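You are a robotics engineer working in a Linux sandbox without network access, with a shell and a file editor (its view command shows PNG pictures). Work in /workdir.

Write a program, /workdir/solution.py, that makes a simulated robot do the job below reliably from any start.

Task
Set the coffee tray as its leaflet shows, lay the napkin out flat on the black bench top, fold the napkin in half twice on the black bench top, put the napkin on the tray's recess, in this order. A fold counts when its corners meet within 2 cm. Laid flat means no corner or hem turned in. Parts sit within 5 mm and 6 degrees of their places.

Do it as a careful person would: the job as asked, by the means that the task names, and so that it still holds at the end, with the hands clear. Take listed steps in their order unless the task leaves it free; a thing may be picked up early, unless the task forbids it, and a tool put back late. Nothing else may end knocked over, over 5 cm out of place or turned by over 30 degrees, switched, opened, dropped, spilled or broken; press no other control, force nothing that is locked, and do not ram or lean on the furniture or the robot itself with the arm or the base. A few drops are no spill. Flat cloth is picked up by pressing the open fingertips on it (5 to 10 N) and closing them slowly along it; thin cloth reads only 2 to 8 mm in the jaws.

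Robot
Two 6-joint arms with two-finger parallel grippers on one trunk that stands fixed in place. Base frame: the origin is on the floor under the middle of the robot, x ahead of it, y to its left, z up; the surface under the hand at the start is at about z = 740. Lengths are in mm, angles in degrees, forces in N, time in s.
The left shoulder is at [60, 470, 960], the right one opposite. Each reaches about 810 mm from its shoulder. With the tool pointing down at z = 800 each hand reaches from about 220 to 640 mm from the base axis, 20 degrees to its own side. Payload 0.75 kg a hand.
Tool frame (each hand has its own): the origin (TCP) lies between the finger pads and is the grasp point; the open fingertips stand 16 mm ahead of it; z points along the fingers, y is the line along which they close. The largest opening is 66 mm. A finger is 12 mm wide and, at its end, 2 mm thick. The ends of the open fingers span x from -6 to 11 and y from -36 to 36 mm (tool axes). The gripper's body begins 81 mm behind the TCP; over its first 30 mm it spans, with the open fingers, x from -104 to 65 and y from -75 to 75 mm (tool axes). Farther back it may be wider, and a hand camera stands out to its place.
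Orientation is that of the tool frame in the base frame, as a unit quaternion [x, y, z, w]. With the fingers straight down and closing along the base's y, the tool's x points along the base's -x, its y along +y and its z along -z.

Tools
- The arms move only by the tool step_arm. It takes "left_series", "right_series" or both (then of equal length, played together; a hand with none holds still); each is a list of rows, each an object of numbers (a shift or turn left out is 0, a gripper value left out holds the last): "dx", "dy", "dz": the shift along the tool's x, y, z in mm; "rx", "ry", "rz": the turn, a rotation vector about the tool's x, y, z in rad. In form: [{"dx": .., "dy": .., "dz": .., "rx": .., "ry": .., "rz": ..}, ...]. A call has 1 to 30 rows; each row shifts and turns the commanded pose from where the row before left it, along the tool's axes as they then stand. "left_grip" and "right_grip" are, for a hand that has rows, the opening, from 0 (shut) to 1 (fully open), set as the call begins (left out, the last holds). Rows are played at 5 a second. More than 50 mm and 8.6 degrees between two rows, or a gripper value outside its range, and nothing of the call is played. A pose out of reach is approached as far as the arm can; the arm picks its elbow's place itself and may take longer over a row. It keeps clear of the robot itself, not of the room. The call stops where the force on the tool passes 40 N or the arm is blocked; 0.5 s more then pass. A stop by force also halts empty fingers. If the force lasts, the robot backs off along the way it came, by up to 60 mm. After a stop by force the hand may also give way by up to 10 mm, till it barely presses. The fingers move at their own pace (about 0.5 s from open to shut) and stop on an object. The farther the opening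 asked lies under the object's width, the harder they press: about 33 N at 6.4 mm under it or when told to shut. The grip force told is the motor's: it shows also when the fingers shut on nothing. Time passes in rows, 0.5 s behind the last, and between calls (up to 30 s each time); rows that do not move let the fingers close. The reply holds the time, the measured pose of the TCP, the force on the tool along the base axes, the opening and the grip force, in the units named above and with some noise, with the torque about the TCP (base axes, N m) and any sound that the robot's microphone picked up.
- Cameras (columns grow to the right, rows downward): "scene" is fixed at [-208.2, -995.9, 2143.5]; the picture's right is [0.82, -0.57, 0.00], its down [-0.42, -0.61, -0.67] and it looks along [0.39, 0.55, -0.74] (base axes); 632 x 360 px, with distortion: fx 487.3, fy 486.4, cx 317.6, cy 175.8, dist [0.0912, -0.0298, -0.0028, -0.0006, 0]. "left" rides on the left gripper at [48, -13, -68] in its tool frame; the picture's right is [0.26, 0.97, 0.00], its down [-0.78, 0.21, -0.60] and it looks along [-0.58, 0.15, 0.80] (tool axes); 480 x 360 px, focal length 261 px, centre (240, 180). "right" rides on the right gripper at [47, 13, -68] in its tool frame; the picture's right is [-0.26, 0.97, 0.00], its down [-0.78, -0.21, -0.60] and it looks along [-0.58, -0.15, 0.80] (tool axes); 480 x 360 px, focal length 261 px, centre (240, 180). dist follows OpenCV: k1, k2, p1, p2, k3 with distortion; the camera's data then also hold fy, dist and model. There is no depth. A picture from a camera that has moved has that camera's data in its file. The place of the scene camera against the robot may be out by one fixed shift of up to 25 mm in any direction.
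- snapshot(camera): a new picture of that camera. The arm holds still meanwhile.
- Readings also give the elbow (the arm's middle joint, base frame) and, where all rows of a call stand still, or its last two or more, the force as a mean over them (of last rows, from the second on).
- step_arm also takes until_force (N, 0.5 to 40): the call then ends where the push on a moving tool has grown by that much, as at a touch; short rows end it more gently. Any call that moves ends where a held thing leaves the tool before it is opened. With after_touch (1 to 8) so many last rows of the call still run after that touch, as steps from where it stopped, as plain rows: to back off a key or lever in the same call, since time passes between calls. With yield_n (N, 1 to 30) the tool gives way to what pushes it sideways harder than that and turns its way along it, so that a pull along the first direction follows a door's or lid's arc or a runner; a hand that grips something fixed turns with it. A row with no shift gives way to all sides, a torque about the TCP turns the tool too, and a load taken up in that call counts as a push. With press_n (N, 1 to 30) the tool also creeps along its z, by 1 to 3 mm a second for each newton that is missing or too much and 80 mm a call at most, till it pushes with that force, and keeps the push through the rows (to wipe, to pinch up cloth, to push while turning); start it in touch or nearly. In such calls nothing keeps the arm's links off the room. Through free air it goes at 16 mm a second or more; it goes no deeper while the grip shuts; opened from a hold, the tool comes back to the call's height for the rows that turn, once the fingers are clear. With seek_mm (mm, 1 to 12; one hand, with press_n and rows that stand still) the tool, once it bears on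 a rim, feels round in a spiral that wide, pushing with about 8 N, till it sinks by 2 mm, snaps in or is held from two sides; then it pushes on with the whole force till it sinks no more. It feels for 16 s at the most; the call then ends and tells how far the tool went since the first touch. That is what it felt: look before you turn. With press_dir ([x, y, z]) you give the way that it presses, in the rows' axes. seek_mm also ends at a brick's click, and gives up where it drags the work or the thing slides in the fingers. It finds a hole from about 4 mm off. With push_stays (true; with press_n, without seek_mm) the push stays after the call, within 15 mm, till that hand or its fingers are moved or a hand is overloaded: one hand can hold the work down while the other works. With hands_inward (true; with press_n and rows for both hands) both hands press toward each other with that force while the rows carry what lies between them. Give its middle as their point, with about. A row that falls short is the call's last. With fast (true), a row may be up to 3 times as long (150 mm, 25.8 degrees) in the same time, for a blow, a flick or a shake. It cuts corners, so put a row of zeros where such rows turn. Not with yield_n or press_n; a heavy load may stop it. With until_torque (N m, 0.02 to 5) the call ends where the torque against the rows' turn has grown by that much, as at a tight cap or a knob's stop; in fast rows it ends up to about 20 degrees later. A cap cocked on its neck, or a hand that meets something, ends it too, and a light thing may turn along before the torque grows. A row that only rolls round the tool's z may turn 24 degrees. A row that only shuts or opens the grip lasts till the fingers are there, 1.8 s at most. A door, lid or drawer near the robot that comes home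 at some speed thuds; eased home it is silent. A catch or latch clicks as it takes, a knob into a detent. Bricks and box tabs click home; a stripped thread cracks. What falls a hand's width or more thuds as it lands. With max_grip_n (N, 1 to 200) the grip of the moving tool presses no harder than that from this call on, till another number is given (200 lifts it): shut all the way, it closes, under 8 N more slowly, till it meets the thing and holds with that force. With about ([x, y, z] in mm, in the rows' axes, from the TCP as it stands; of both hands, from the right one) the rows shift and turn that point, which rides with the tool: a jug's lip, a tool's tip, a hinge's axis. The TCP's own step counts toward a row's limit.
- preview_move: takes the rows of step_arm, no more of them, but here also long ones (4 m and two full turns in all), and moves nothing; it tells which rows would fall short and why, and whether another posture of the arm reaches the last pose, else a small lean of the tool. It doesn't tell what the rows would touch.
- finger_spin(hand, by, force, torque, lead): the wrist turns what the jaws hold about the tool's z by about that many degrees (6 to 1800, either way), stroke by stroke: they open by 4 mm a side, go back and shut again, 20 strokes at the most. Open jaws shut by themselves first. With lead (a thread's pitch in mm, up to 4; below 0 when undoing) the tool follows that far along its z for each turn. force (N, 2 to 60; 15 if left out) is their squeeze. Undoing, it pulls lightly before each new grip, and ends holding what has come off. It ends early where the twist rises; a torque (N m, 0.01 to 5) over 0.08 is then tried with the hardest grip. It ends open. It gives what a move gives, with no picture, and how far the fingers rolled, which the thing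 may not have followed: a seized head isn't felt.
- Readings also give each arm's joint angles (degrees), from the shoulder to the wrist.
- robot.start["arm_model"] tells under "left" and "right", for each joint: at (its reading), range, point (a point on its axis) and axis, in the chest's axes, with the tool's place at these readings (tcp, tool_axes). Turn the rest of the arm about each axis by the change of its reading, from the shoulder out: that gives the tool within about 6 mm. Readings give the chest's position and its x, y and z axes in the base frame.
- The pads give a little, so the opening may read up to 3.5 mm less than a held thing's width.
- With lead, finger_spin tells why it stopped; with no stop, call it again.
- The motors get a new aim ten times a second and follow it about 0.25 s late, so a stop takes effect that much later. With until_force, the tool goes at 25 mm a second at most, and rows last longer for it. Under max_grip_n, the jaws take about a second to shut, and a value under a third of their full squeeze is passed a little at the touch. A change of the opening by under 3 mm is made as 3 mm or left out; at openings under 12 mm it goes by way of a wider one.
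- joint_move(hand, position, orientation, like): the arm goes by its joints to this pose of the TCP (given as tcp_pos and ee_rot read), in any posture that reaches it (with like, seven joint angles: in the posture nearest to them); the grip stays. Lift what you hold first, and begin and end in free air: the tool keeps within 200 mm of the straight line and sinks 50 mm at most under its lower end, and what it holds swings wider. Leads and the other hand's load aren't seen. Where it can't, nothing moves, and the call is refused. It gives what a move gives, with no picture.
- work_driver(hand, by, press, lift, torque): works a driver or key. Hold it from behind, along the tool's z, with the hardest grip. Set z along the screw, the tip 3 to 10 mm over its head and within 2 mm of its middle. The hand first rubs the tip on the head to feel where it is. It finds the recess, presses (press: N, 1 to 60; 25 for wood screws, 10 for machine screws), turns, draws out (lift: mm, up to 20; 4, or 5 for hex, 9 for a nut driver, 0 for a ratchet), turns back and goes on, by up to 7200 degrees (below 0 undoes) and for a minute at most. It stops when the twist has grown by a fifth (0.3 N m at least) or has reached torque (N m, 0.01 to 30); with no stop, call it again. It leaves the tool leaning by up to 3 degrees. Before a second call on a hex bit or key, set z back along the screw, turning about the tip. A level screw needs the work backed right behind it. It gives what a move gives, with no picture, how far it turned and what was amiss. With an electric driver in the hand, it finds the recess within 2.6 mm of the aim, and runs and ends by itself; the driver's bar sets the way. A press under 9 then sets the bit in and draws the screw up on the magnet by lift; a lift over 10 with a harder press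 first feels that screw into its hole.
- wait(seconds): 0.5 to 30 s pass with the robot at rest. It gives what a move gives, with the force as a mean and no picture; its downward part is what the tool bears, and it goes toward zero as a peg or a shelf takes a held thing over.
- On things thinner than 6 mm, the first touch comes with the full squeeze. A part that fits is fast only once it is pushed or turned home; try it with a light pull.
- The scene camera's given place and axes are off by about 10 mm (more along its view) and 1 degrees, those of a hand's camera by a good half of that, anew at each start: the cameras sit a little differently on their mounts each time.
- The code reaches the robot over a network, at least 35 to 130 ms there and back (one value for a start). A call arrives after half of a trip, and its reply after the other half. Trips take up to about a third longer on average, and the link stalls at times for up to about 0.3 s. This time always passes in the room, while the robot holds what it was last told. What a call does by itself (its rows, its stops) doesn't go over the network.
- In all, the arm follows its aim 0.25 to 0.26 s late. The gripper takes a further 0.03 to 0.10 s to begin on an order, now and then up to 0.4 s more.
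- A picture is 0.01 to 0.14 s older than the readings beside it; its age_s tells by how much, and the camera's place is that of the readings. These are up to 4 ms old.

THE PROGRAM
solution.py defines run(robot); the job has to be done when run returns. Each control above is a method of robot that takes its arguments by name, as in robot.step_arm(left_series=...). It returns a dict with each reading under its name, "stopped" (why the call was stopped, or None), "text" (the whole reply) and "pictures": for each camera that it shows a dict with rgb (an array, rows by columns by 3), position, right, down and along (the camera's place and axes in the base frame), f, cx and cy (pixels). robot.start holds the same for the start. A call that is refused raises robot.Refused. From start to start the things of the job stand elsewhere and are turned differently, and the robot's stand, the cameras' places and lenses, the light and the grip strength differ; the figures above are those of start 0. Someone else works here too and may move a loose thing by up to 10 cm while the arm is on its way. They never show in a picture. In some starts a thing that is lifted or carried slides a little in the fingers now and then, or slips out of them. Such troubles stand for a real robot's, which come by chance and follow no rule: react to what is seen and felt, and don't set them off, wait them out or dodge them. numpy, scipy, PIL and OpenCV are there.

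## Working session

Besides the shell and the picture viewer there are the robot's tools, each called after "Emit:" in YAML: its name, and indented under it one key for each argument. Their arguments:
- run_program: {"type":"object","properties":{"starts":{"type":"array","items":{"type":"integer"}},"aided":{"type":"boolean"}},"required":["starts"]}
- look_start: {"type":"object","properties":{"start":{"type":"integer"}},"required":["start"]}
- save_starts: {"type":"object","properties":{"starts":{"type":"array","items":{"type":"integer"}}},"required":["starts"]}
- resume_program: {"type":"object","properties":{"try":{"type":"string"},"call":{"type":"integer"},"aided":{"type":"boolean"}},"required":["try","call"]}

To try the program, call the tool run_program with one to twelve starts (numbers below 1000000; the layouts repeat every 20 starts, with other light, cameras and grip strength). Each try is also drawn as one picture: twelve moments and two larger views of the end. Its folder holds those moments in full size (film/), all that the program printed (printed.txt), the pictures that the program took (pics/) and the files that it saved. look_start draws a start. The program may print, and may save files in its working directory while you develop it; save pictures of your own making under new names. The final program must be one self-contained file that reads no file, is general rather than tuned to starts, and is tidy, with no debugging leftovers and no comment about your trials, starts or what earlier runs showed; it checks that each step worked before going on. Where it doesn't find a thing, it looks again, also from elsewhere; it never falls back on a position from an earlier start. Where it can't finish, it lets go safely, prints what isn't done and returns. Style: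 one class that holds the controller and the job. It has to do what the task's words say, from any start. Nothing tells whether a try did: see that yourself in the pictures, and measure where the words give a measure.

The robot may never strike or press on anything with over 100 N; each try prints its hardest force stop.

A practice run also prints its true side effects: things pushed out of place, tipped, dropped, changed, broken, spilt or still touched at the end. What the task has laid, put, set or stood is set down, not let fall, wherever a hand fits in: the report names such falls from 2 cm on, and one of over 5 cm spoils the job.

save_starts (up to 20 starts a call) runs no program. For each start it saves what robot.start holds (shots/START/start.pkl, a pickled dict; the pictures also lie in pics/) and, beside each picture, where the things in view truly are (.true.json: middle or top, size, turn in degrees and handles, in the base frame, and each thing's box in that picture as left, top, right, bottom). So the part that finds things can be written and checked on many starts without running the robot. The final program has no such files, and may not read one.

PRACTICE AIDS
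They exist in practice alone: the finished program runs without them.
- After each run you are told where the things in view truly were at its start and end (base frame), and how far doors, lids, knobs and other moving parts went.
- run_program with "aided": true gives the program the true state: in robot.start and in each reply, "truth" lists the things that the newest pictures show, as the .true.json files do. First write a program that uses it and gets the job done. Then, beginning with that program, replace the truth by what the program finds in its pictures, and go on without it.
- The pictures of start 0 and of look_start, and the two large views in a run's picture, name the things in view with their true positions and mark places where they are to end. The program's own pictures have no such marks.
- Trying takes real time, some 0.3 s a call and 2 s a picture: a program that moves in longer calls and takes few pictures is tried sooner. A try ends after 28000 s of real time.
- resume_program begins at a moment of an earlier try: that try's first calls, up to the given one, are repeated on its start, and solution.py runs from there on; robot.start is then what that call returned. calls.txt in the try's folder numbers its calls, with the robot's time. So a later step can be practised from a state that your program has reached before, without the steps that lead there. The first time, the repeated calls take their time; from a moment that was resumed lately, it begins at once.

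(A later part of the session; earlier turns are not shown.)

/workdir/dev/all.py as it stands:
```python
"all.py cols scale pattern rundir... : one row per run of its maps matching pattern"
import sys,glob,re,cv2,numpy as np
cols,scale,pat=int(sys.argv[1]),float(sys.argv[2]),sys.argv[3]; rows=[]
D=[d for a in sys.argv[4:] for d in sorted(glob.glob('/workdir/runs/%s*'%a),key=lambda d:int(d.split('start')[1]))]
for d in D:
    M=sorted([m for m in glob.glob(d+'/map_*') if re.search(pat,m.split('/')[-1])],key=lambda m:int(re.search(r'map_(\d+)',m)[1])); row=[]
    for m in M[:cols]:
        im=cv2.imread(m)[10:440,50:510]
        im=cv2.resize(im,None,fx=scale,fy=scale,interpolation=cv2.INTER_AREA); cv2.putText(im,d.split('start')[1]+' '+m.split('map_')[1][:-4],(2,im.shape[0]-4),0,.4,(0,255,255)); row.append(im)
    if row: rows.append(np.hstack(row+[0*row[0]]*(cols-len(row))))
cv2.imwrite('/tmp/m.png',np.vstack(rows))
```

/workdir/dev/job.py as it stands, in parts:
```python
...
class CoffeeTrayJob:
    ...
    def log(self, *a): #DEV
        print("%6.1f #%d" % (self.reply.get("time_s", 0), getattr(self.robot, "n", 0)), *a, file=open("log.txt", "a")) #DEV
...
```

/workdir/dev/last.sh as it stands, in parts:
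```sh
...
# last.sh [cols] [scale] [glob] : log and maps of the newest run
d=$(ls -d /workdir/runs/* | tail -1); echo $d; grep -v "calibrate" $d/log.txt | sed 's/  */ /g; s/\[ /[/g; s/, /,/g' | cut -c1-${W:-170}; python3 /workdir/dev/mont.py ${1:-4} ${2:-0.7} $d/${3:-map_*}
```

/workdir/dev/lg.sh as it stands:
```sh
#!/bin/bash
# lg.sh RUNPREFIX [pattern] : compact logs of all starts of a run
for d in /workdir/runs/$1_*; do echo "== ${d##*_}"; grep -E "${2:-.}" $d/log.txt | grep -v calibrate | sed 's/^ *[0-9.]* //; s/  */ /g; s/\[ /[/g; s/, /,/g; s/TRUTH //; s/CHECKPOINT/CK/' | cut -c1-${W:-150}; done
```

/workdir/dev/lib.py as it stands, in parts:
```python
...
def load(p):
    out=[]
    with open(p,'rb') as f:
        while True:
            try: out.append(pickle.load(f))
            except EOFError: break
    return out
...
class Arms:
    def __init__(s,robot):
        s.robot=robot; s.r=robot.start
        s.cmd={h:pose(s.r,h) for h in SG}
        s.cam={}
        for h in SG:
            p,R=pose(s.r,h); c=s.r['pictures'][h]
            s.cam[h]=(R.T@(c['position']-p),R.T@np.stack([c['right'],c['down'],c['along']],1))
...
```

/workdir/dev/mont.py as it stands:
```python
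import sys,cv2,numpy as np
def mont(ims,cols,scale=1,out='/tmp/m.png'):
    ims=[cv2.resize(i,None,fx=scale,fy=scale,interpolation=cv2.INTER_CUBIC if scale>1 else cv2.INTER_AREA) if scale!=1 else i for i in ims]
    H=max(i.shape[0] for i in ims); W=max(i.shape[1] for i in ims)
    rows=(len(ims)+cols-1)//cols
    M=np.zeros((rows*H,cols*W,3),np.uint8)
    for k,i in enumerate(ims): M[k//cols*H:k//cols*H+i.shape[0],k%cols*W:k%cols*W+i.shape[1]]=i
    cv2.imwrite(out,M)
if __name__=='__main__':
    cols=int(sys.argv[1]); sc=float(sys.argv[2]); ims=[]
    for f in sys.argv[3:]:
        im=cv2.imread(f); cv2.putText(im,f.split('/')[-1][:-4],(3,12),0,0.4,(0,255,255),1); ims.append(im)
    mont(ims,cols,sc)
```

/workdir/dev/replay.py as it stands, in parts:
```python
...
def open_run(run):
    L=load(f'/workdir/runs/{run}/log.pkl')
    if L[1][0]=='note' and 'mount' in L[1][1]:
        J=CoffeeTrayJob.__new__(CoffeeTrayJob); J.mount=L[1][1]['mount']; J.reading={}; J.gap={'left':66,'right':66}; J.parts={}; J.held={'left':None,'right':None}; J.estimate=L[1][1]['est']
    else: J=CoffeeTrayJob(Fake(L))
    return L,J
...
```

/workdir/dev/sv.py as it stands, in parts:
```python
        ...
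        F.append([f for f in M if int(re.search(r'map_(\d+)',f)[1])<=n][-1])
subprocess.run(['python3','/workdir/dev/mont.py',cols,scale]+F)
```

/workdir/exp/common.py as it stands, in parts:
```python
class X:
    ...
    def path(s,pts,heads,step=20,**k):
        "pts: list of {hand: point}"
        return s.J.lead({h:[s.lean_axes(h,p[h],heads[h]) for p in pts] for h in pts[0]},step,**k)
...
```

Emit:
run_program:
  starts: [0,2,4,5,7,9,11,13]
  aided: true

```text
start 0: the program ran to its end; ended at 272 s after 119 calls; force stops 0; side effects: none; picture: runs/053_start0/film.png
truly, at the start (base frame, mm): small water glass middle [610.0, -238.0, 776.0], turned -57.0 degrees; brass candle dish middle [503.0, -238.0, 746.0], turned -80.0 degrees; mini pumpkin middle [724.0, -266.0, 763.0], turned -94.0 degrees; red sugar pot middle [415.0, -242.0, 759.0], turned -90.0 degrees; little cream jug middle [333.0, -235.0, 766.0], turned -163.0 degrees; little saucer middle [381.0, -321.0, 748.0], turned -96.0 degrees; green coffee cup middle [298.0, -318.0, 765.0], turned -84.0 degrees; wooden sugar lid middle [482.0, -319.0, 753.0], turned -84.0 degrees; night light candle middle [590.0, -313.0, 751.0], turned -112.0 degrees; napkin middle [500.0, 206.0, 757.0], its own corners [[496.0, 313.0, 742.0], [491.0, 222.0, 740.0], [450.0, 119.0, 741.0], [461.0, 116.0, 743.0]], 21% lying open; black bench top top [545.0, 33.0, 740.0], turned 90.0 degrees; tray's recess top [391.0, -72.0, 748.0], turned -90.0 degrees; oak coffee tray middle [460.0, -72.0, 749.0], turned -90.0 degrees; raffia spool middle [395.0, -435.0, 754.0], turned -90.0 degrees; pin frog middle [315.0, -435.0, 750.0], turned -90.0 degrees; stem tape middle [475.0, -435.0, 749.0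], turned -90.0 degrees
truly, at the end (base frame, mm): small water glass middle [610.0, -238.0, 776.0], turned -57.0 degrees; brass candle dish middle [503.0, -238.0, 746.0], turned -80.0 degrees; mini pumpkin middle [724.0, -266.0, 763.0], turned -94.0 degrees; red sugar pot middle [415.0, -242.0, 759.0], turned -90.0 degrees; little cream jug middle [333.0, -235.0, 766.0], turned -163.0 degrees; little saucer middle [381.0, -321.0, 748.0], turned -96.0 degrees; green coffee cup middle [298.0, -318.0, 765.0], turned -84.0 degrees; wooden sugar lid middle [482.0, -319.0, 753.0], turned -84.0 degrees; night light candle middle [590.0, -313.0, 751.0], turned -112.0 degrees; napkin middle [515.0, 260.0, 753.0], its own corners [[498.0, 170.0, 747.0], [420.0, 154.0, 741.0], [616.0, 317.0, 760.0], [445.0, 260.0, 758.0]], 26% lying open; black bench top top [545.0, 33.0, 740.0], turned 90.0 degrees; tray's recess top [391.0, -72.0, 748.0], turned -90.0 degrees; pin frog middle [315.0, -435.0, 750.0], turned -90.0 degrees; raffia spool middle [395.0, -435.0, 754.0], turned -90.0 degrees; brown box right front ear middle [317.0, -592.0, 741.0], turned to -0.0 degrees (shut 90.0, open 0.0); brown box inner wall middle [430.0, -532.0, 741.0], turned to -0.0 degrees (shut 90.0, open 0.0)
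truly, parts that move: brown box right front ear turns from 90 (shut) to 0 (open) degrees: -0 at the start, -0 to -0 on the way, -0 at the end; brown box inner wall turns from 90 (shut) to 0 (open) degrees: -0 at the start, -0 to -0 on the way, -0 at the end; brown box wall top turns from 90 (shut) to 0 (open) degrees: -0 at the start, -0 to -0 on the way, -0 at the end

start 2: the program ran to its end; ended at 361 s after 166 calls; force stops 0; side effects: none; picture: runs/053_start2/film.png
truly, at the start (base frame, mm): small water glass middle [723.0, -265.0, 776.0], turned 140.0 degrees; brass candle dish middle [681.0, -425.0, 746.0], turned 75.0 degrees; mini pumpkin middle [696.0, -350.0, 763.0], turned 99.0 degrees; red sugar pot middle [354.0, -461.0, 759.0], turned -77.0 degrees; little cream jug middle [536.0, -343.0, 766.0], turned 96.0 degrees; little saucer middle [430.0, -359.0, 748.0], turned 71.0 degrees; green coffee cup middle [300.0, -361.0, 765.0], turned -79.0 degrees; wooden sugar lid middle [494.0, -455.0, 753.0], turned -147.0 degrees; night light candle middle [602.0, -407.0, 751.0], turned 108.0 degrees; napkin middle [416.0, 140.0, 760.0], its own corners [[466.0, 237.0, 741.0], [413.0, 145.0, 741.0], [336.0, 71.0, 741.0], [308.0, 143.0, 741.0]], 22% lying open; black bench top top [545.0, -67.0, 740.0], turned 90.0 degrees; tray's recess top [391.0, -172.0, 748.0], turned -90.0 degrees; oak coffee tray middle [460.0, -172.0, 749.0], turned -90.0 degrees; pin frog middle [315.0, -535.0, 750.0], turned -90.0 degrees; raffia spool middle [395.0, -535.0, 754.0], turned -90.0 degrees; stem tape middle [475.0, -535.0, 749.0], turned -90.0 degrees
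truly, at the end (base frame, mm): small water glass middle [723.0, -265.0, 776.0], turned 140.0 degrees; brass candle dish middle [681.0, -425.0, 746.0], turned 75.0 degrees; mini pumpkin middle [696.0, -350.0, 763.0], turned 99.0 degrees; red sugar pot middle [354.0, -461.0, 759.0], turned -77.0 degrees; little cream jug middle [536.0, -343.0, 766.0], turned 96.0 degrees; little saucer middle [430.0, -359.0, 748.0], turned 71.0 degrees; green coffee cup middle [300.0, -361.0, 765.0], turned -79.0 degrees; wooden sugar lid middle [494.0, -455.0, 753.0], turned -147.0 degrees; night light candle middle [602.0, -407.0, 751.0], turned 108.0 degrees; napkin middle [360.0, 98.0, 750.0], its own corners [[303.0, 263.0, 747.0], [442.0, 105.0, 741.0], [443.0, -18.0, 744.0], [332.0, 2.0, 742.0]], 40% lying open; black bench top top [545.0, -67.0, 740.0], turned 90.0 degrees; tray's recess top [391.0, -172.0, 748.0], turned -90.0 degrees; pin frog middle [315.0, -535.0, 750.0], turned -90.0 degrees; raffia spool middle [395.0, -535.0, 754.0], turned -90.0 degrees; stem tape middle [475.0, -535.0, 749.0], turned -90.0 degrees; brown box inner wall middle [430.0, -632.0, 741.0], turned to -0.0 degrees (shut 90.0, open 0.0)
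truly, parts that move: brown box inner wall turns from 90 (shut) to 0 (open) degrees: -0 at the start, -0 to -0 on the way, -0 at the end

start 4: the program ran to its end; ended at 331 s after 146 calls; force stops 0; side effects: none; picture: runs/053_start4/film.png
truly, at the start (base frame, mm): small water glass middle [683.0, -231.0, 776.0], turned 0.0 degrees; brass candle dish middle [420.0, -241.0, 746.0], turned -72.0 degrees; mini pumpkin middle [682.0, -311.0, 763.0], turned -70.0 degrees; red sugar pot middle [596.0, -243.0, 759.0], turned 176.0 degrees; little cream jug middle [295.0, -237.0, 766.0], turned -77.0 degrees; little saucer middle [389.0, -357.0, 748.0], turned -179.0 degrees; green coffee cup middle [300.0, -314.0, 765.0], turned -94.0 degrees; wooden sugar lid middle [507.0, -251.0, 753.0], turned -83.0 degrees; night light candle middle [527.0, -328.0, 751.0], turned -95.0 degrees; napkin middle [486.0, 178.0, 761.0], its own corners [[517.0, 292.0, 745.0], [486.0, 199.0, 741.0], [412.0, 49.0, 741.0], [525.0, 215.0, 771.0]], 26% lying open; black bench top top [545.0, 33.0, 740.0], turned 90.0 degrees; tray's recess top [391.0, -72.0, 748.0], turned -90.0 degrees; oak coffee tray middle [460.0, -72.0, 749.0], turned -90.0 degrees; raffia spool middle [395.0, -435.0, 754.0], turned -90.0 degrees; pin frog middle [315.0, -435.0, 750.0], turned -90.0 degrees; stem tape middle [475.0, -435.0, 749.0], turned -90.0 degrees
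truly, at the end (base frame, mm): small water glass middle [683.0, -231.0, 776.0], turned 0.0 degrees; brass candle dish middle [420.0, -241.0, 746.0], turned -72.0 degrees; red sugar pot middle [596.0, -243.0, 759.0], turned 176.0 degrees; little cream jug middle [295.0, -237.0, 766.0], turned -77.0 degrees; little saucer middle [389.0, -357.0, 748.0], turned -179.0 degrees; green coffee cup middle [300.0, -314.0, 765.0], turned -94.0 degrees; wooden sugar lid middle [507.0, -251.0, 753.0], turned -83.0 degrees; night light candle middle [527.0, -328.0, 751.0], turned -95.0 degrees; napkin middle [374.0, 182.0, 746.0], its own corners [[279.0, 100.0, 748.0], [305.0, 367.0, 764.0], [267.0, 94.0, 755.0], [491.0, 63.0, 741.0]], 46% lying open; black bench top top [545.0, 33.0, 740.0], turned 90.0 degrees; tray's recess top [391.0, -72.0, 748.0], turned -90.0 degrees; pin frog middle [315.0, -435.0, 750.0], turned -90.0 degrees; raffia spool middle [395.0, -435.0, 754.0], turned -90.0 degrees; brown box right front ear middle [317.0, -592.0, 741.0], turned to -0.0 degrees (shut 90.0, open 0.0); brown box inner wall middle [430.0, -532.0, 741.0], turned to -0.0 degrees (shut 90.0, open 0.0); stem tape middle [475.0, -435.0, 749.0], turned -90.0 degrees
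truly, parts that move: brown box right front ear turns from 90 (shut) to 0 (open) degrees: -0 at the start, -0 to -0 on the way, -0 at the end; brown box inner wall turns from 90 (shut) to 0 (open) degrees: -0 at the start, -0 to -0 on the way, -0 at the end

start 5: the program ran to its end; ended at 293 s after 131 calls; force stops 0; side effects: none; picture: runs/053_start5/film.png
truly, at the start (base frame, mm): small water glass middle [592.0, -371.0, 776.0], turned -83.0 degrees; brass candle dish middle [503.0, -337.0, 746.0], turned -104.0 degrees; mini pumpkin middle [707.0, -294.0, 763.0], turned 153.0 degrees; red sugar pot middle [420.0, -341.0, 759.0], turned -178.0 degrees; little cream jug middle [336.0, -332.0, 766.0], turned -57.0 degrees; little saucer middle [422.0, -421.0, 748.0], turned -30.0 degrees; green coffee cup middle [322.0, -438.0, 765.0], turned -36.0 degrees; wooden sugar lid middle [747.0, -380.0, 753.0], turned -152.0 degrees; night light candle middle [532.0, -440.0, 751.0], turned 93.0 degrees; napkin middle [428.0, 58.0, 759.0], its own corners [[449.0, 180.0, 742.0], [434.0, 80.0, 741.0], [342.0, -50.0, 741.0], [469.0, 58.0, 751.0]], 22% lying open; black bench top top [545.0, -67.0, 740.0], turned 90.0 degrees; tray's recess top [391.0, -172.0, 748.0], turned -90.0 degrees; oak coffee tray middle [460.0, -172.0, 749.0], turned -90.0 degrees; raffia spool middle [395.0, -535.0, 754.0], turned -90.0 degrees; pin frog middle [315.0, -535.0, 750.0], turned -90.0 degrees; stem tape middle [475.0, -535.0, 749.0], turned -90.0 degrees
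truly, at the end (base frame, mm): small water glass middle [592.0, -371.0, 776.0], turned -83.0 degrees; brass candle dish middle [503.0, -337.0, 746.0], turned -104.0 degrees; mini pumpkin middle [707.0, -294.0, 763.0], turned 153.0 degrees; red sugar pot middle [420.0, -341.0, 759.0], turned -178.0 degrees; little cream jug middle [336.0, -332.0, 766.0], turned -57.0 degrees; little saucer middle [422.0, -421.0, 748.0], turned -30.0 degrees; green coffee cup middle [322.0, -438.0, 765.0], turned -36.0 degrees; wooden sugar lid middle [747.0, -380.0, 753.0], turned -152.0 degrees; night light candle middle [532.0, -440.0, 751.0], turned 93.0 degrees; napkin middle [358.0, 138.0, 749.0], its own corners [[540.0, 71.0, 741.0], [265.0, -14.0, 750.0], [301.0, 228.0, 756.0], [289.0, 151.0, 744.0]], 52% lying open; black bench top top [545.0, -67.0, 740.0], turned 90.0 degrees; tray's recess top [391.0, -172.0, 748.0], turned -90.0 degrees; pin frog middle [315.0, -535.0, 750.0], turned -90.0 degrees; raffia spool middle [395.0, -535.0, 754.0], turned -90.0 degrees; stem tape middle [475.0, -535.0, 749.0], turned -90.0 degrees; brown box inner wall middle [430.0, -632.0, 741.0], turned to -0.0 degrees (shut 90.0, open 0.0)
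truly, parts that move: brown box inner wall turns from 90 (shut) to 0 (open) degrees: -0 at the start, -0 to -0 on the way, -0 at the end

start 7: the program ran to its end; ended at 350 s after 158 calls; force stops 0; side effects: none; picture: runs/053_start7/film.png
truly, at the start (base frame, mm): small water glass middle [581.0, -346.0, 776.0], turned -99.0 degrees; brass candle dish middle [508.0, -340.0, 746.0], turned -91.0 degrees; mini pumpkin middle [552.0, -435.0, 763.0], turned -37.0 degrees; red sugar pot middle [428.0, -341.0, 759.0], turned -105.0 degrees; little cream jug middle [346.0, -338.0, 766.0], turned 2.0 degrees; little saucer middle [395.0, -426.0, 748.0], turned -90.0 degrees; green coffee cup middle [302.0, -416.0, 765.0], turned -82.0 degrees; wooden sugar lid middle [465.0, -420.0, 753.0], turned -90.0 degrees; night light candle middle [730.0, -271.0, 751.0], turned -150.0 degrees; napkin middle [502.0, 84.0, 755.0], its own corners [[531.0, 180.0, 741.0], [486.0, 103.0, 740.0], [418.0, 3.0, 741.0], [510.0, 64.0, 776.0]], 23% lying open; black bench top top [545.0, -67.0, 740.0], turned 90.0 degrees; tray's recess top [391.0, -172.0, 748.0], turned -90.0 degrees; stem tape middle [475.0, -535.0, 749.0], turned -90.0 degrees; raffia spool middle [395.0, -535.0, 754.0], turned -90.0 degrees; votive middle [555.0, -530.0, 753.0], turned -90.0 degrees; oak coffee tray middle [460.0, -172.0, 749.0], turned -90.0 degrees
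truly, at the end (base frame, mm): small water glass middle [581.0, -346.0, 776.0], turned -99.0 degrees; brass candle dish middle [508.0, -340.0, 746.0], turned -91.0 degrees; mini pumpkin middle [552.0, -435.0, 763.0], turned -37.0 degrees; red sugar pot middle [428.0, -341.0, 759.0], turned -105.0 degrees; little cream jug middle [346.0, -338.0, 766.0], turned 2.0 degrees; little saucer middle [395.0, -426.0, 748.0], turned -90.0 degrees; green coffee cup middle [302.0, -416.0, 765.0], turned -82.0 degrees; wooden sugar lid middle [465.0, -420.0, 753.0], turned -90.0 degrees; night light candle middle [730.0, -271.0, 751.0], turned -150.0 degrees; napkin middle [379.0, 116.0, 749.0], its own corners [[312.0, 262.0, 752.0], [276.0, -7.0, 744.0], [549.0, 62.0, 750.0], [446.0, 197.0, 740.0]], 49% lying open; black bench top top [545.0, -67.0, 740.0], turned 90.0 degrees; tray's recess top [391.0, -172.0, 748.0], turned -90.0 degrees; pin frog middle [315.0, -535.0, 750.0], turned -90.0 degrees; raffia spool middle [395.0, -535.0, 754.0], turned -90.0 degrees; stem tape middle [475.0, -535.0, 749.0], turned -90.0 degrees; brown box inner wall middle [430.0, -632.0, 741.0], turned to -0.0 degrees (shut 90.0, open 0.0)
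truly, parts that move: brown box inner wall turns from 90 (shut) to 0 (open) degrees: -0 at the start, -0 to -0 on the way, -0 at the end

start 9: the program ran to its end; ended at 335 s after 140 calls; force stops 0; side effects: none; picture: runs/053_start9/film.png
truly, at the start (base frame, mm): small water glass middle [655.0, -232.0, 776.0], turned 85.0 degrees; brass candle dish middle [545.0, -262.0, 746.0], turned -76.0 degrees; mini pumpkin middle [637.0, -310.0, 763.0], turned 86.0 degrees; red sugar pot middle [436.0, -243.0, 759.0], turned -80.0 degrees; little cream jug middle [318.0, -225.0, 766.0], turned 0.0 degrees; little saucer middle [377.0, -318.0, 748.0], turned -89.0 degrees; green coffee cup middle [287.0, -314.0, 765.0], turned 41.0 degrees; wooden sugar lid middle [466.0, -325.0, 753.0], turned -92.0 degrees; night light candle middle [563.0, -327.0, 751.0], turned 88.0 degrees; napkin middle [432.0, 214.0, 758.0], its own corners [[474.0, 328.0, 741.0], [439.0, 239.0, 741.0], [337.0, 124.0, 741.0], [447.0, 203.0, 775.0]], 22% lying open; black bench top top [545.0, 33.0, 740.0], turned 90.0 degrees; tray's recess top [391.0, -72.0, 748.0], turned -90.0 degrees; oak coffee tray middle [460.0, -72.0, 749.0], turned -90.0 degrees; raffia spool middle [395.0, -435.0, 754.0], turned -90.0 degrees; pin frog middle [315.0, -435.0, 750.0], turned -90.0 degrees; stem tape middle [475.0, -435.0, 749.0], turned -90.0 degrees
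truly, at the end (base frame, mm): small water glass middle [655.0, -232.0, 776.0], turned 85.0 degrees; brass candle dish middle [545.0, -262.0, 746.0], turned -76.0 degrees; mini pumpkin middle [637.0, -310.0, 763.0], turned 86.0 degrees; red sugar pot middle [436.0, -243.0, 759.0], turned -80.0 degrees; little cream jug middle [318.0, -225.0, 766.0], turned 0.0 degrees; little saucer middle [377.0, -318.0, 748.0], turned -89.0 degrees; green coffee cup middle [287.0, -314.0, 765.0], turned 41.0 degrees; wooden sugar lid middle [466.0, -325.0, 753.0], turned -92.0 degrees; night light candle middle [563.0, -327.0, 751.0], turned 88.0 degrees; napkin middle [423.0, 191.0, 744.0], its own corners [[296.0, 346.0, 749.0], [561.0, 294.0, 756.0], [549.0, 44.0, 754.0], [309.0, 98.0, 741.0]], 89% lying open; black bench top top [545.0, 33.0, 740.0], turned 90.0 degrees; tray's recess top [391.0, -72.0, 748.0], turned -90.0 degrees; pin frog middle [315.0, -435.0, 750.0], turned -90.0 degrees; raffia spool middle [395.0, -435.0, 754.0], turned -90.0 degrees; brown box right front ear middle [317.0, -592.0, 741.0], turned to -0.0 degrees (shut 90.0, open 0.0); brown box inner wall middle [430.0, -532.0, 741.0], turned to -0.0 degrees (shut 90.0, open 0.0)
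truly, parts that move: brown box inner wall turns from 90 (shut) to 0 (open) degrees: -0 at the start, -0 to -0 on the way, -0 at the end; brown box right front ear turns from 90 (shut) to 0 (open) degrees: -0 at the start, -0 to -0 on the way, -0 at the end; brown box front wall turns from 90 (shut) to 0 (open) degrees: -0 at the start, -0 to -0 on the way, -0 at the end; brown box right side turns from 90 (shut) to 0 (open) degrees: -0 at the start, -0 to -0 on the way, -0 at the end; brown box wall top turns from 90 (shut) to 0 (open) degrees: -0 at the start, -0 to -0 on the way, -0 at the end; brown box left front ear turns from 90 (shut) to 0 (open) degrees: -0 at the start, -0 to -0 on the way, -0 at the end

start 11: the program ran to its end; ended at 326 s after 151 calls; force stops 0; side effects: none; picture: runs/053_start11/film.png
truly, at the start (base frame, mm): small water glass middle [676.0, -197.0, 776.0], turned -16.0 degrees; brass candle dish middle [748.0, -299.0, 746.0], turned 82.0 degrees; mini pumpkin middle [646.0, -283.0, 763.0], turned 15.0 degrees; red sugar pot middle [425.0, -241.0, 759.0], turned -103.0 degrees; little cream jug middle [337.0, -238.0, 766.0], turned -3.0 degrees; little saucer middle [387.0, -320.0, 748.0], turned -90.0 degrees; green coffee cup middle [307.0, -320.0, 765.0], turned -90.0 degrees; wooden sugar lid middle [466.0, -327.0, 753.0], turned -95.0 degrees; night light candle middle [532.0, -295.0, 751.0], turned 102.0 degrees; napkin middle [461.0, 221.0, 756.0], its own corners [[462.0, 345.0, 745.0], [453.0, 248.0, 741.0], [408.0, 118.0, 741.0], [457.0, 208.0, 758.0]], 23% lying open; black bench top top [545.0, 33.0, 740.0], turned 90.0 degrees; tray's recess top [391.0, -72.0, 748.0], turned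 -90.0 degrees; oak coffee tray middle [460.0, -72.0, 749.0], turned -90.0 degrees; raffia spool middle [395.0, -435.0, 754.0], turned -90.0 degrees; stem tape middle [475.0, -435.0, 749.0], turned -90.0 degrees; pin frog middle [315.0, -435.0, 750.0], turned -90.0 degrees
truly, at the end (base frame, mm): small water glass middle [676.0, -197.0, 776.0], turned -16.0 degrees; brass candle dish middle [748.0, -299.0, 746.0], turned 82.0 degrees; mini pumpkin middle [646.0, -283.0, 763.0], turned 15.0 degrees; red sugar pot middle [425.0, -241.0, 759.0], turned -103.0 degrees; little cream jug middle [337.0, -238.0, 766.0], turned -3.0 degrees; little saucer middle [387.0, -320.0, 748.0], turned -90.0 degrees; green coffee cup middle [307.0, -320.0, 765.0], turned -90.0 degrees; wooden sugar lid middle [466.0, -327.0, 753.0], turned -95.0 degrees; night light candle middle [532.0, -295.0, 751.0], turned 102.0 degrees; napkin middle [394.0, 229.0, 749.0], its own corners [[286.0, 353.0, 750.0], [483.0, 348.0, 741.0], [505.0, 161.0, 754.0], [276.0, 87.0, 741.0]], 59% lying open; black bench top top [545.0, 33.0, 740.0], turned 90.0 degrees; tray's recess top [391.0, -72.0, 748.0], turned -90.0 degrees; pin frog middle [315.0, -435.0, 750.0], turned -90.0 degrees; raffia spool middle [395.0, -435.0, 754.0], turned -90.0 degrees; brown box right front ear middle [317.0, -592.0, 741.0], turned to -0.0 degrees (shut 90.0, open 0.0); brown box inner wall middle [430.0, -532.0, 741.0], turned to -0.0 degrees (shut 90.0, open 0.0)
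truly, parts that move: brown box right front ear turns from 90 (shut) to 0 (open) degrees: -0 at the start, -0 to -0 on the way, -0 at the end; brown box inner wall turns from 90 (shut) to 0 (open) degrees: -0 at the start, -0 to -0 on the way, -0 at the end

start 13: the program ran to its end; ended at 225 s after 96 calls; force stops 0; side effects: none; picture: runs/053_start13/film.png
truly, at the start (base frame, mm): small water glass middle [597.0, -153.0, 776.0], turned -92.0 degrees; brass candle dish middle [509.0, -164.0, 746.0], turned -83.0 degrees; mini pumpkin middle [604.0, -225.0, 763.0], turned -86.0 degrees; red sugar pot middle [414.0, -143.0, 759.0], turned -74.0 degrees; little cream jug middle [334.0, -129.0, 766.0], turned 69.0 degrees; little saucer middle [387.0, -220.0, 748.0], turned -90.0 degrees; green coffee cup middle [300.0, -226.0, 765.0], turned 106.0 degrees; wooden sugar lid middle [471.0, -234.0, 753.0], turned 0.0 degrees; night light candle middle [682.0, -209.0, 751.0], turned 21.0 degrees; napkin middle [478.0, 300.0, 755.0], its own corners [[500.0, 413.0, 741.0], [460.0, 335.0, 741.0], [339.0, 251.0, 741.0], [481.0, 225.0, 745.0]], 26% lying open; black bench top top [545.0, 133.0, 740.0], turned 90.0 degrees; tray's recess top [391.0, 28.0, 748.0], turned -90.0 degrees; oak coffee tray middle [460.0, 28.0, 749.0], turned -90.0 degrees; pin frog middle [315.0, -335.0, 750.0], turned -90.0 degrees; raffia spool middle [395.0, -335.0, 754.0], turned -90.0 degrees; stem tape middle [475.0, -335.0, 749.0], turned -90.0 degrees
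truly, at the end (base frame, mm): small water glass middle [597.0, -153.0, 776.0], turned -92.0 degrees; brass candle dish middle [509.0, -164.0, 746.0], turned -83.0 degrees; mini pumpkin middle [604.0, -225.0, 763.0], turned -86.0 degrees; red sugar pot middle [414.0, -143.0, 759.0], turned -74.0 degrees; little cream jug middle [334.0, -129.0, 766.0], turned 69.0 degrees; little saucer middle [387.0, -220.0, 748.0], turned -90.0 degrees; green coffee cup middle [300.0, -226.0, 765.0], turned 106.0 degrees; wooden sugar lid middle [471.0, -234.0, 753.0], turned 0.0 degrees; night light candle middle [682.0, -209.0, 751.0], turned 21.0 degrees; napkin middle [469.0, 316.0, 744.0], its own corners [[611.0, 456.0, 745.0], [479.0, 291.0, 742.0], [255.0, 287.0, 741.0], [487.0, 268.0, 741.0]], 49% lying open; black bench top top [545.0, 133.0, 740.0], turned 90.0 degrees; brown box right front ear middle [317.0, -492.0, 741.0], turned to -0.0 degrees (shut 90.0, open 0.0); pin frog middle [315.0, -335.0, 750.0], turned -90.0 degrees; raffia spool middle [395.0, -335.0, 754.0], turned -90.0 degrees; brown box inner wall middle [430.0, -432.0, 741.0], turned to -0.0 degrees (shut 90.0, open 0.0); brown box wall top middle [430.0, -461.0, 741.0], turned to -0.0 degrees (shut 90.0, open 0.0)
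truly, parts that move: brown box right front ear turns from 90 (shut) to 0 (open) degrees: -0 at the start, -0 to -0 on the way, -0 at the end; brown box inner wall turns from 90 (shut) to 0 (open) degrees: -0 at the start, -0 to -0 on the way, -0 at the end; brown box wall top turns from 90 (shut) to 0 (open) degrees: -0 at the start, -0 to -0 on the way, -0 at the end
```

```bash
cd /workdir; python3 dev/all.py 10 0.42 . 053_; W=110 dev/lg.sh 053 'corner|tail|firm|STOP' | sed 's/\[[^]]*\] \[[^]]*\]//' | awk '/^==/{printf "\n%s ",$2;next}{ $1=""; printf "|%s",$0}' | sed 's/ left/L/g; s/ right/R/g; s/ corner/c/g; s/ firm/f/g'
```

```text
start0 |cL [283. 46.] 99 [55,97] 38|fL 2.0 116 -64 3| tail [119. 33.] 60|fR 2.0 53 53 24|cR [84. 63.] 110 [74,94] 35|fR 2.4 44 44 24|cL [123. 299.] 97 [95,48] 31|fL 3.4 -149 31 0
start11 |cL [153. 72.] 89 [92,77] 8|fL 1.7 26 26 0| tail [82. 36.] 60|fR 3.7 44 44 30|cL [206. 10.] 82 [54,51] 33|fL 2.7 72 -108 0| tail [94. 28.] 60|fR 2.0 50 50 27|cR [46. 49.] 96 [192,186] 19|fR 0.0 49 49 15|cR [33. 54.] 86 [162,258] 14|fR 2.0 45 45 18
start13 |cL [81. 106.] 83 [75,97] 23|fL 2.2 -6 -6 0|cL [77. 7.] 106 [46,81] 52|fL 2.0 32 -100 0
start2 |cL [152. 86.] 85 [86,90] 12|fL 2.0 109 -71 0| tail [111. 45.] 60|fR 1.9 51 51 6|cR [30. 16.] 100 [159,123] 18|fR 1.5 56 56 0|cL [313. 99.] 86 [231,123] 6|fL 2.2 152 -28 15| tail [8. 75.] 60|fR 1.9 38 38 0|cR [104. 59.] 117 [90,142] 36|fR 0.0 49 49 0|cR [90. 62.] 97 [120,60] 32|fR 0.5 38 38 0|cR [88. 59.] 100 [143,297] 25|fR 4.4 44 44 0
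start4 |cL [261. 251.] 78 [58,162] 31|fL 1.8 -120 60 0| tail [100. 8.] 60|fR 3.8 50 50 21|cR [80. 35.] 107 [112,101] 24|fR 1.4 58 58 15| STOPPED stopped in row 4 (right hand): the held thingL the tool; the commanded pose is now the measure|cL [62. 40.] 91 [220,222] 5|fL 2.4 44 -136 0| tail [37. 106.] 60|fR 1.8 37 43 36|cR [63. 41.] 97 [132,206] 10|fR 2.4 50 50 15
start5 |cL [196. 233.] 82 [68,79] 19|fL 2.7 -112 -112 0| tail [145. 115.] 60|fR 3.9 55 55 24|cL [187. 41.] 111 [57,5] 70|fL 2.0 93 -87 3| tail [147. 102.] 60|fR 2.2 48 48 21|cR [119. 28.] 92 [72,172] 22|fR 0.8 74 74 0
start7 |cL [161. 58.] 79 [96,86] 22|fL 2.4 11 11 6| tail [61. 17.] 60|fR 1.9 46 46 0|cR [60. 55.] 126 [52,260] 68|fR 0.0 29 29 0|cR [58. 50.] 118 [53,300] 56|fR 4.6 28 28 0|cL [318. 14.] 87 [242,207] 9|fL 1.4 133 -47 33| tail [-12. 146.] 60|fR 2.9 28 28 6|cR [125. 73.] 95 [50,242] 34|fR 1.4 55 55 6
start9 |cL [82. 77.] 86 [78,92] 13|fL 1.8 2 2 0| tail [62. 25.] 60|fR 2.0 48 72 12|cR [53. 86.] 137 [70,300] 59|fR 1.8 17 29 33|cL [303. 28.] 99 [203,137] 12|fL 2.2 140 -40 9| tail [1. 139.] 60|fR 2.1 30 42 39|cR [81. 68.] 136 [57,252] 68|fR 1.8 30 30 30
```

View /tmp/m.png

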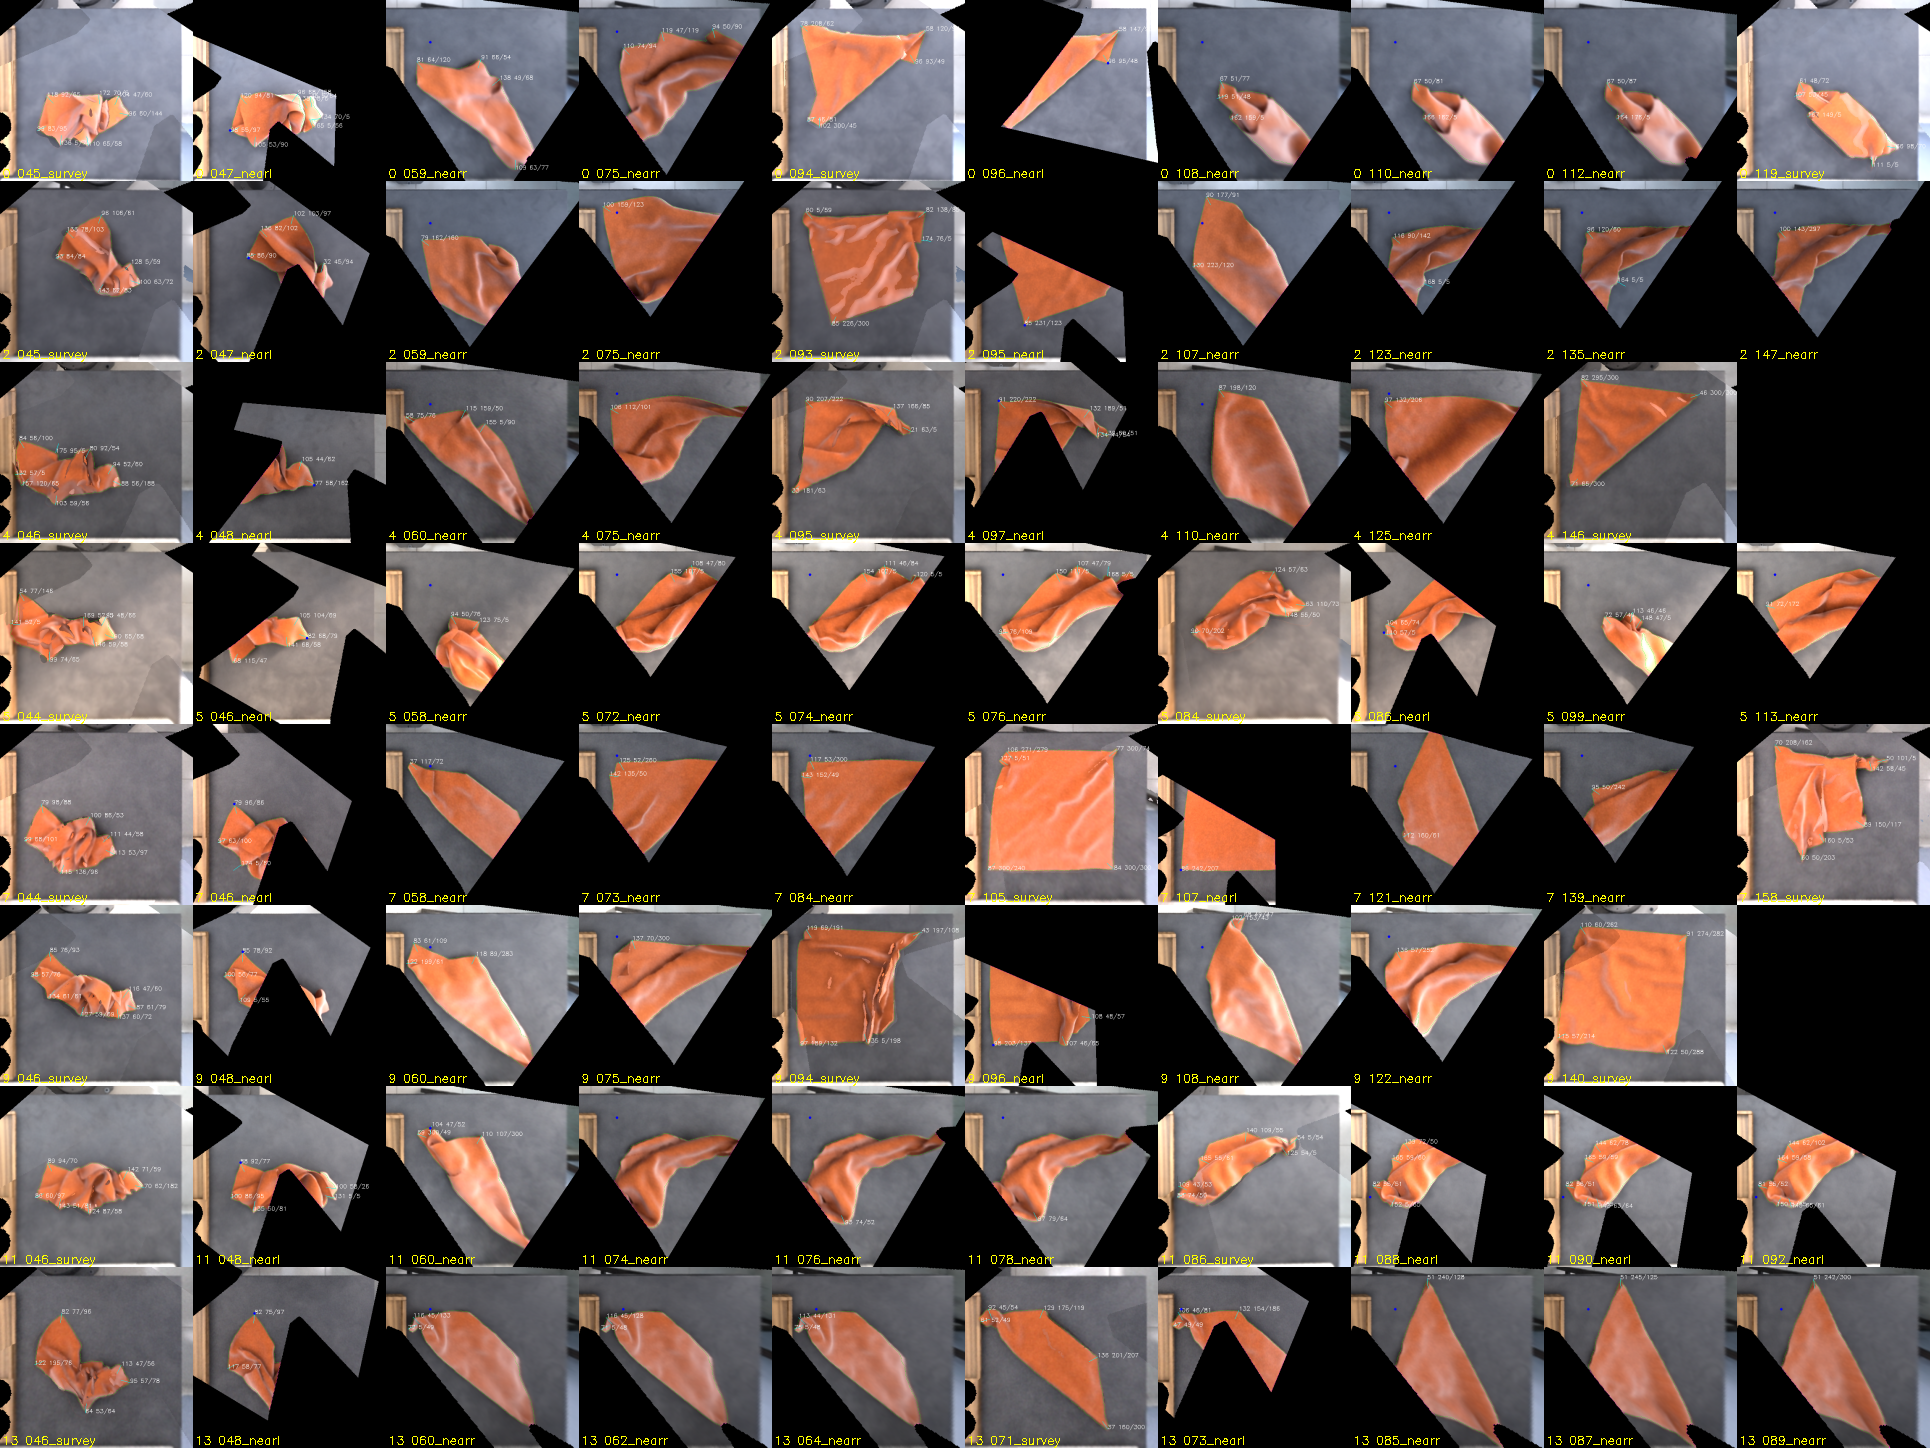

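```bash
cd /workdir; for s in 7 9 2 4; do echo == $s; grep -E "TRUTH (near|offer|laid)" runs/053_start$s/log.txt | sed 's/^ *[0-9.]* //; s/, /,/g; s/TRUTH //' ; done; ls runs/053_start7/pics | head -50 | tr '\n' ' '
```

```text
== 7
#46 near [[273,235,1],[228,158,0],[160,58,1],[252,119,36]] 0.23 789.0
#58 near [[53,17,15],[216,151,1],[344,306,31],[181,165,0]] 0.4 771.0
#68 offer 325 [[266,-50,116],[58,50,3],[6,259,137],[84,30,1]] 0.27 878.0
#73 near [[273,0,4],[57,49,3],[32,290,71],[85,31,1]] 0.45 811.0
#84 near [[273,0,4],[55,44,3],[31,291,70],[81,29,1]] 0.46 810.0
#96 laid [[313,15,1],[311,311,1],[26,310,15],[60,42,1]] 0.88 755.0
#107 near [[313,15,1],[311,312,1],[26,319,11],[54,41,1]] 0.93 757.0
#121 near [[350,291,16],[171,151,1],[-45,157,-15],[197,116,0]] 0.5 761.0
#134 offer 316 [[17,235,121],[121,64,1],[259,-63,70],[130,60,1]] 0.14 874.0
#139 near [[37,271,53],[121,75,1],[262,1,6],[131,72,1]] 0.26 803.0
#148 laid [[51,314,9],[39,39,17],[290,116,12],[187,252,1]] 0.48 774.0
== 9
#48 near [[210,282,1],[175,193,1],[73,78,1],[183,157,35]] 0.22 803.0
#60 near [[51,24,1],[126,157,1],[344,296,30],[123,168,1]] 0.4 770.0
#70 offer 330 [[253,-34,126],[63,64,24],[7,266,134],[114,61,20]] 0.25 878.0
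#75 near [[202,-9,21],[62,64,24],[32,296,68],[113,66,20]] 0.38 808.0
#85 laid [[294,28,4],[33,31,13],[29,307,15],[242,226,1]] 0.66 777.0
#96 near [[293,28,4],[19,45,21],[26,314,11],[241,226,1]] 0.71 777.0
#108 near [[338,297,30],[210,106,1],[-10,161,6],[191,140,9]] 0.45 772.0
#117 offer 312 [[12,252,134],[144,57,2],[231,-60,102],[103,57,5]] 0.22 886.0
#122 near [[32,287,69],[141,69,2],[212,15,5],[101,58,1]] 0.39 809.0
#131 laid [[39,296,9],[297,249,16],[284,-1,14],[36,57,2]] 0.83 762.0
== 2
#47 near [[208,294,1],[155,202,1],[78,128,1],[50,200,1]] 0.22 808.0
#59 near [[106,46,3],[168,195,1],[316,235,1],[223,212,1]] 0.46 772.0
#70 offer 265 [[220,-42,129],[18,14,1],[55,260,57],[70,114,1]] 0.34 882.0
#75 near [[210,37,1],[27,18,1],[75,273,1],[62,120,2]] 0.47 808.0
#84 laid [[306,103,4],[42,44,1],[116,313,1],[199,249,1]] 0.64 764.0
#95 near [[306,103,4],[40,41,1],[114,314,1],[199,249,1]] 0.66 763.0
#107 near [[341,298,38],[150,162,0],[4,76,1],[131,146,8]] 0.53 778.0
#118 offer 330 [[14,255,141],[95,58,5],[255,-57,97],[131,72,1]] 0.17 881.0
#123 near [[41,284,75],[96,62,11],[292,73,1],[130,73,1]] 0.27 815.0
#135 near [[41,285,74],[93,63,3],[292,70,1],[128,75,1]] 0.28 814.0
#147 near [[41,286,73],[93,64,2],[291,67,1],[128,74,1]] 0.29 813.0
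#156 laid [[39,306,25],[184,162,2],[185,39,4],[75,54,0]] 0.38 778.0
== 4
#48 near [[262,245,5],[231,152,1],[157,2,1],[270,168,31]] 0.26 796.0
#60 near [[348,297,32],[168,75,12],[94,-2,6],[116,192,1]] 0.39 774.0
#70 offer 302 [[33,242,138],[81,30,1],[266,-39,137],[75,43,1]] 0.25 881.0
#75 near [[48,283,71],[81,33,1],[272,7,5],[74,45,1]] 0.38 811.0
#83 laid [[49,283,81],[64,36,1],[273,7,5],[68,46,1]] 0.39 821.0
#97 near [[140,284,17],[61,38,1],[274,7,5],[66,47,1]] 0.38 771.0
#110 near [[188,124,7],[340,302,35],[197,131,1],[39,130,1]] 0.48 777.0
#120 offer 285 [[69,42,1],[29,239,143],[60,31,1],[242,-41,78]] 0.24 883.0
#125 near [[69,47,1],[40,285,78],[63,36,1],[272,23,1]] 0.41 818.0
#137 laid [[35,47,12],[48,316,12],[31,38,25],[240,17,1]] 0.42 774.0
000_left.json 000_left.png 000_right.json 000_right.png 000_scene.json 000_scene.png 006_scene.json 006_scene.png 008_right.json 008_right.png 012_left.json 012_left.png 015_left.json 015_left.png 017_left.json 017_left.png 020_left.json 020_left.png 022_left.json 022_left.png 025_left.json 025_left.png 027_left.json 027_left.png 031_right.json 031_right.png 034_right.json 034_right.png 036_right.json 036_right.png 040_right.json 040_right.png 043_right.json 043_right.png 046_right.json 046_right.png 049_right.json 049_right.png 055_left.json 055_left.png 057_left.json 057_left.png 060_left.json 060_left.png 076_right.json 076_right.png 095_right.json 095_right.png 107_right.json 107_right.png 
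```

```bash
cd /workdir; cat > dev/raw.py <<'E'
"raw.py cols scale RUN:CALL ... : raw pictures from the logs"
import sys,cv2,numpy as np; sys.path.insert(0,'/workdir/dev')
from lib import load; from mont import mont
ims=[]; cache={}
for a in sys.argv[3:]:
    run,n=a.split(':'); n,*first=map(int,n.split('@'))
    if run not in cache: cache[run]=[r for nm,k,r in load(f'/workdir/runs/{run}/log.pkl') if nm!='note']
    r=cache[run][n-(first or [0])[0]]; p=next(iter(r['pictures'].values())); im=np.asarray(p['rgb'])[...,::-1].copy(); cv2.putText(im,a,(3,12),0,.4,(0,255,255)); ims.append(im)
mont(ims,int(sys.argv[1]),float(sys.argv[2]))
E
python3 dev/raw.py 3 1.2 053_start7:73 053_start9:75 053_start9:122 053_start2:123 053_start7:58 053_start9:60
```

```text
(no output)
```

View /tmp/m.png

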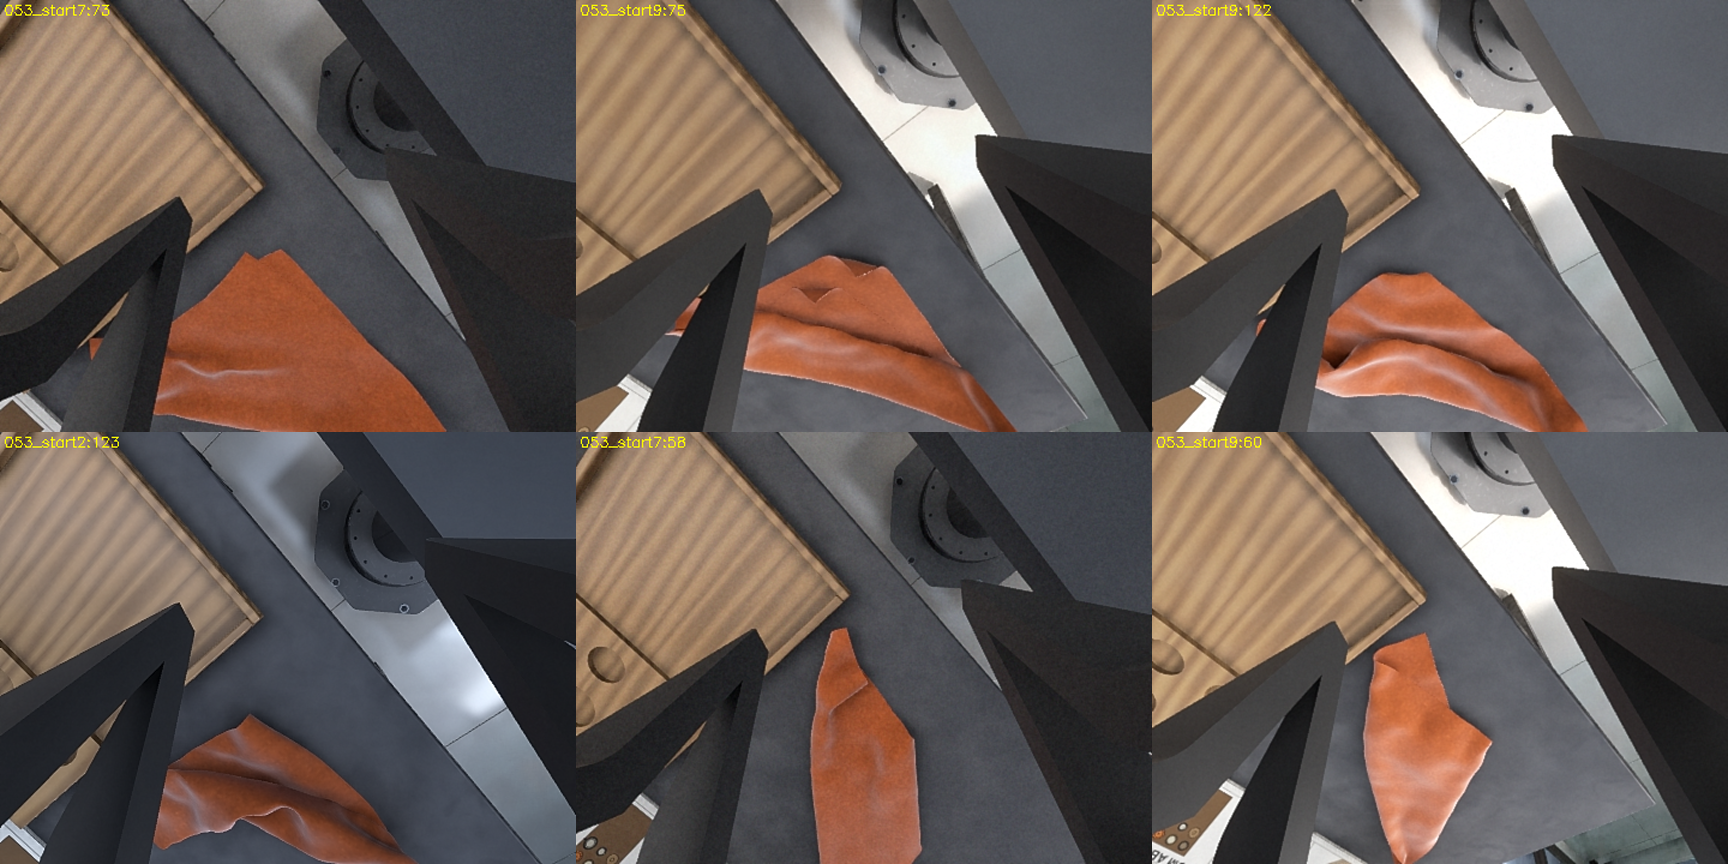

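```bash
cd /workdir; grep -vE "press|firm|TRUTH" runs/049_start4/log.txt | cut -c1-200; ls runs/049_start4/peek*; python3 dev/mont.py 3 1 runs/049_start4/peek*
```

```text
 125.3 #55 CHECKPOINT held call 55
 135.8 #58 up [[304, 276, 426], [363, 253, 170], [392, 273, 55], [296, 274, 175]] 0.11 434.0 tips [[80, -298, 204], [318, 282, 420]] [66.1, 1.8]
 137.5 #60 tail [[373, 332, 401], [382, 324, 149], [389, 295, 31], [362, 380, 151]] 0.09 410.0 tips [[80, -298, 204], [389, 338, 398]] [66.1, 1.8]
 139.1 #62 t0.15 [[326, 293, 352], [359, 281, 92], [381, 290, 2], [312, 302, 99]] 0.08 360.0 tips [[80, -298, 204], [341, 298, 345]] [66.1, 1.8]
 140.5 #64 t0.30 [[285, 252, 294], [288, 218, 31], [378, 284, 1], [284, 238, 34]] 0.1 299.0 tips [[80, -298, 203], [296, 258, 283]] [66.1, 1.8]
 142.2 #66 t0.50 [[220, 198, 215], [297, 212, 1], [373, 287, 1], [275, 234, 1]] 0.19 221.0 tips [[80, -298, 203], [231, 206, 204]] [66.1, 1.8]
 145.0 #68 t1.00 [[62, 70, 24], [256, 175, 0], [366, 272, 24], [233, 197, 1]] 0.35 47.0 tips [[79, -298, 203], [73, 77, 13]] [66.1, 1.8]
runs/049_start4/peek_059_up.png
runs/049_start4/peek_061_tail.png
runs/049_start4/peek_063_t0.15.png
runs/049_start4/peek_065_t0.30.png
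runs/049_start4/peek_067_t0.50.png
runs/049_start4/peek_069_t1.00.png
```

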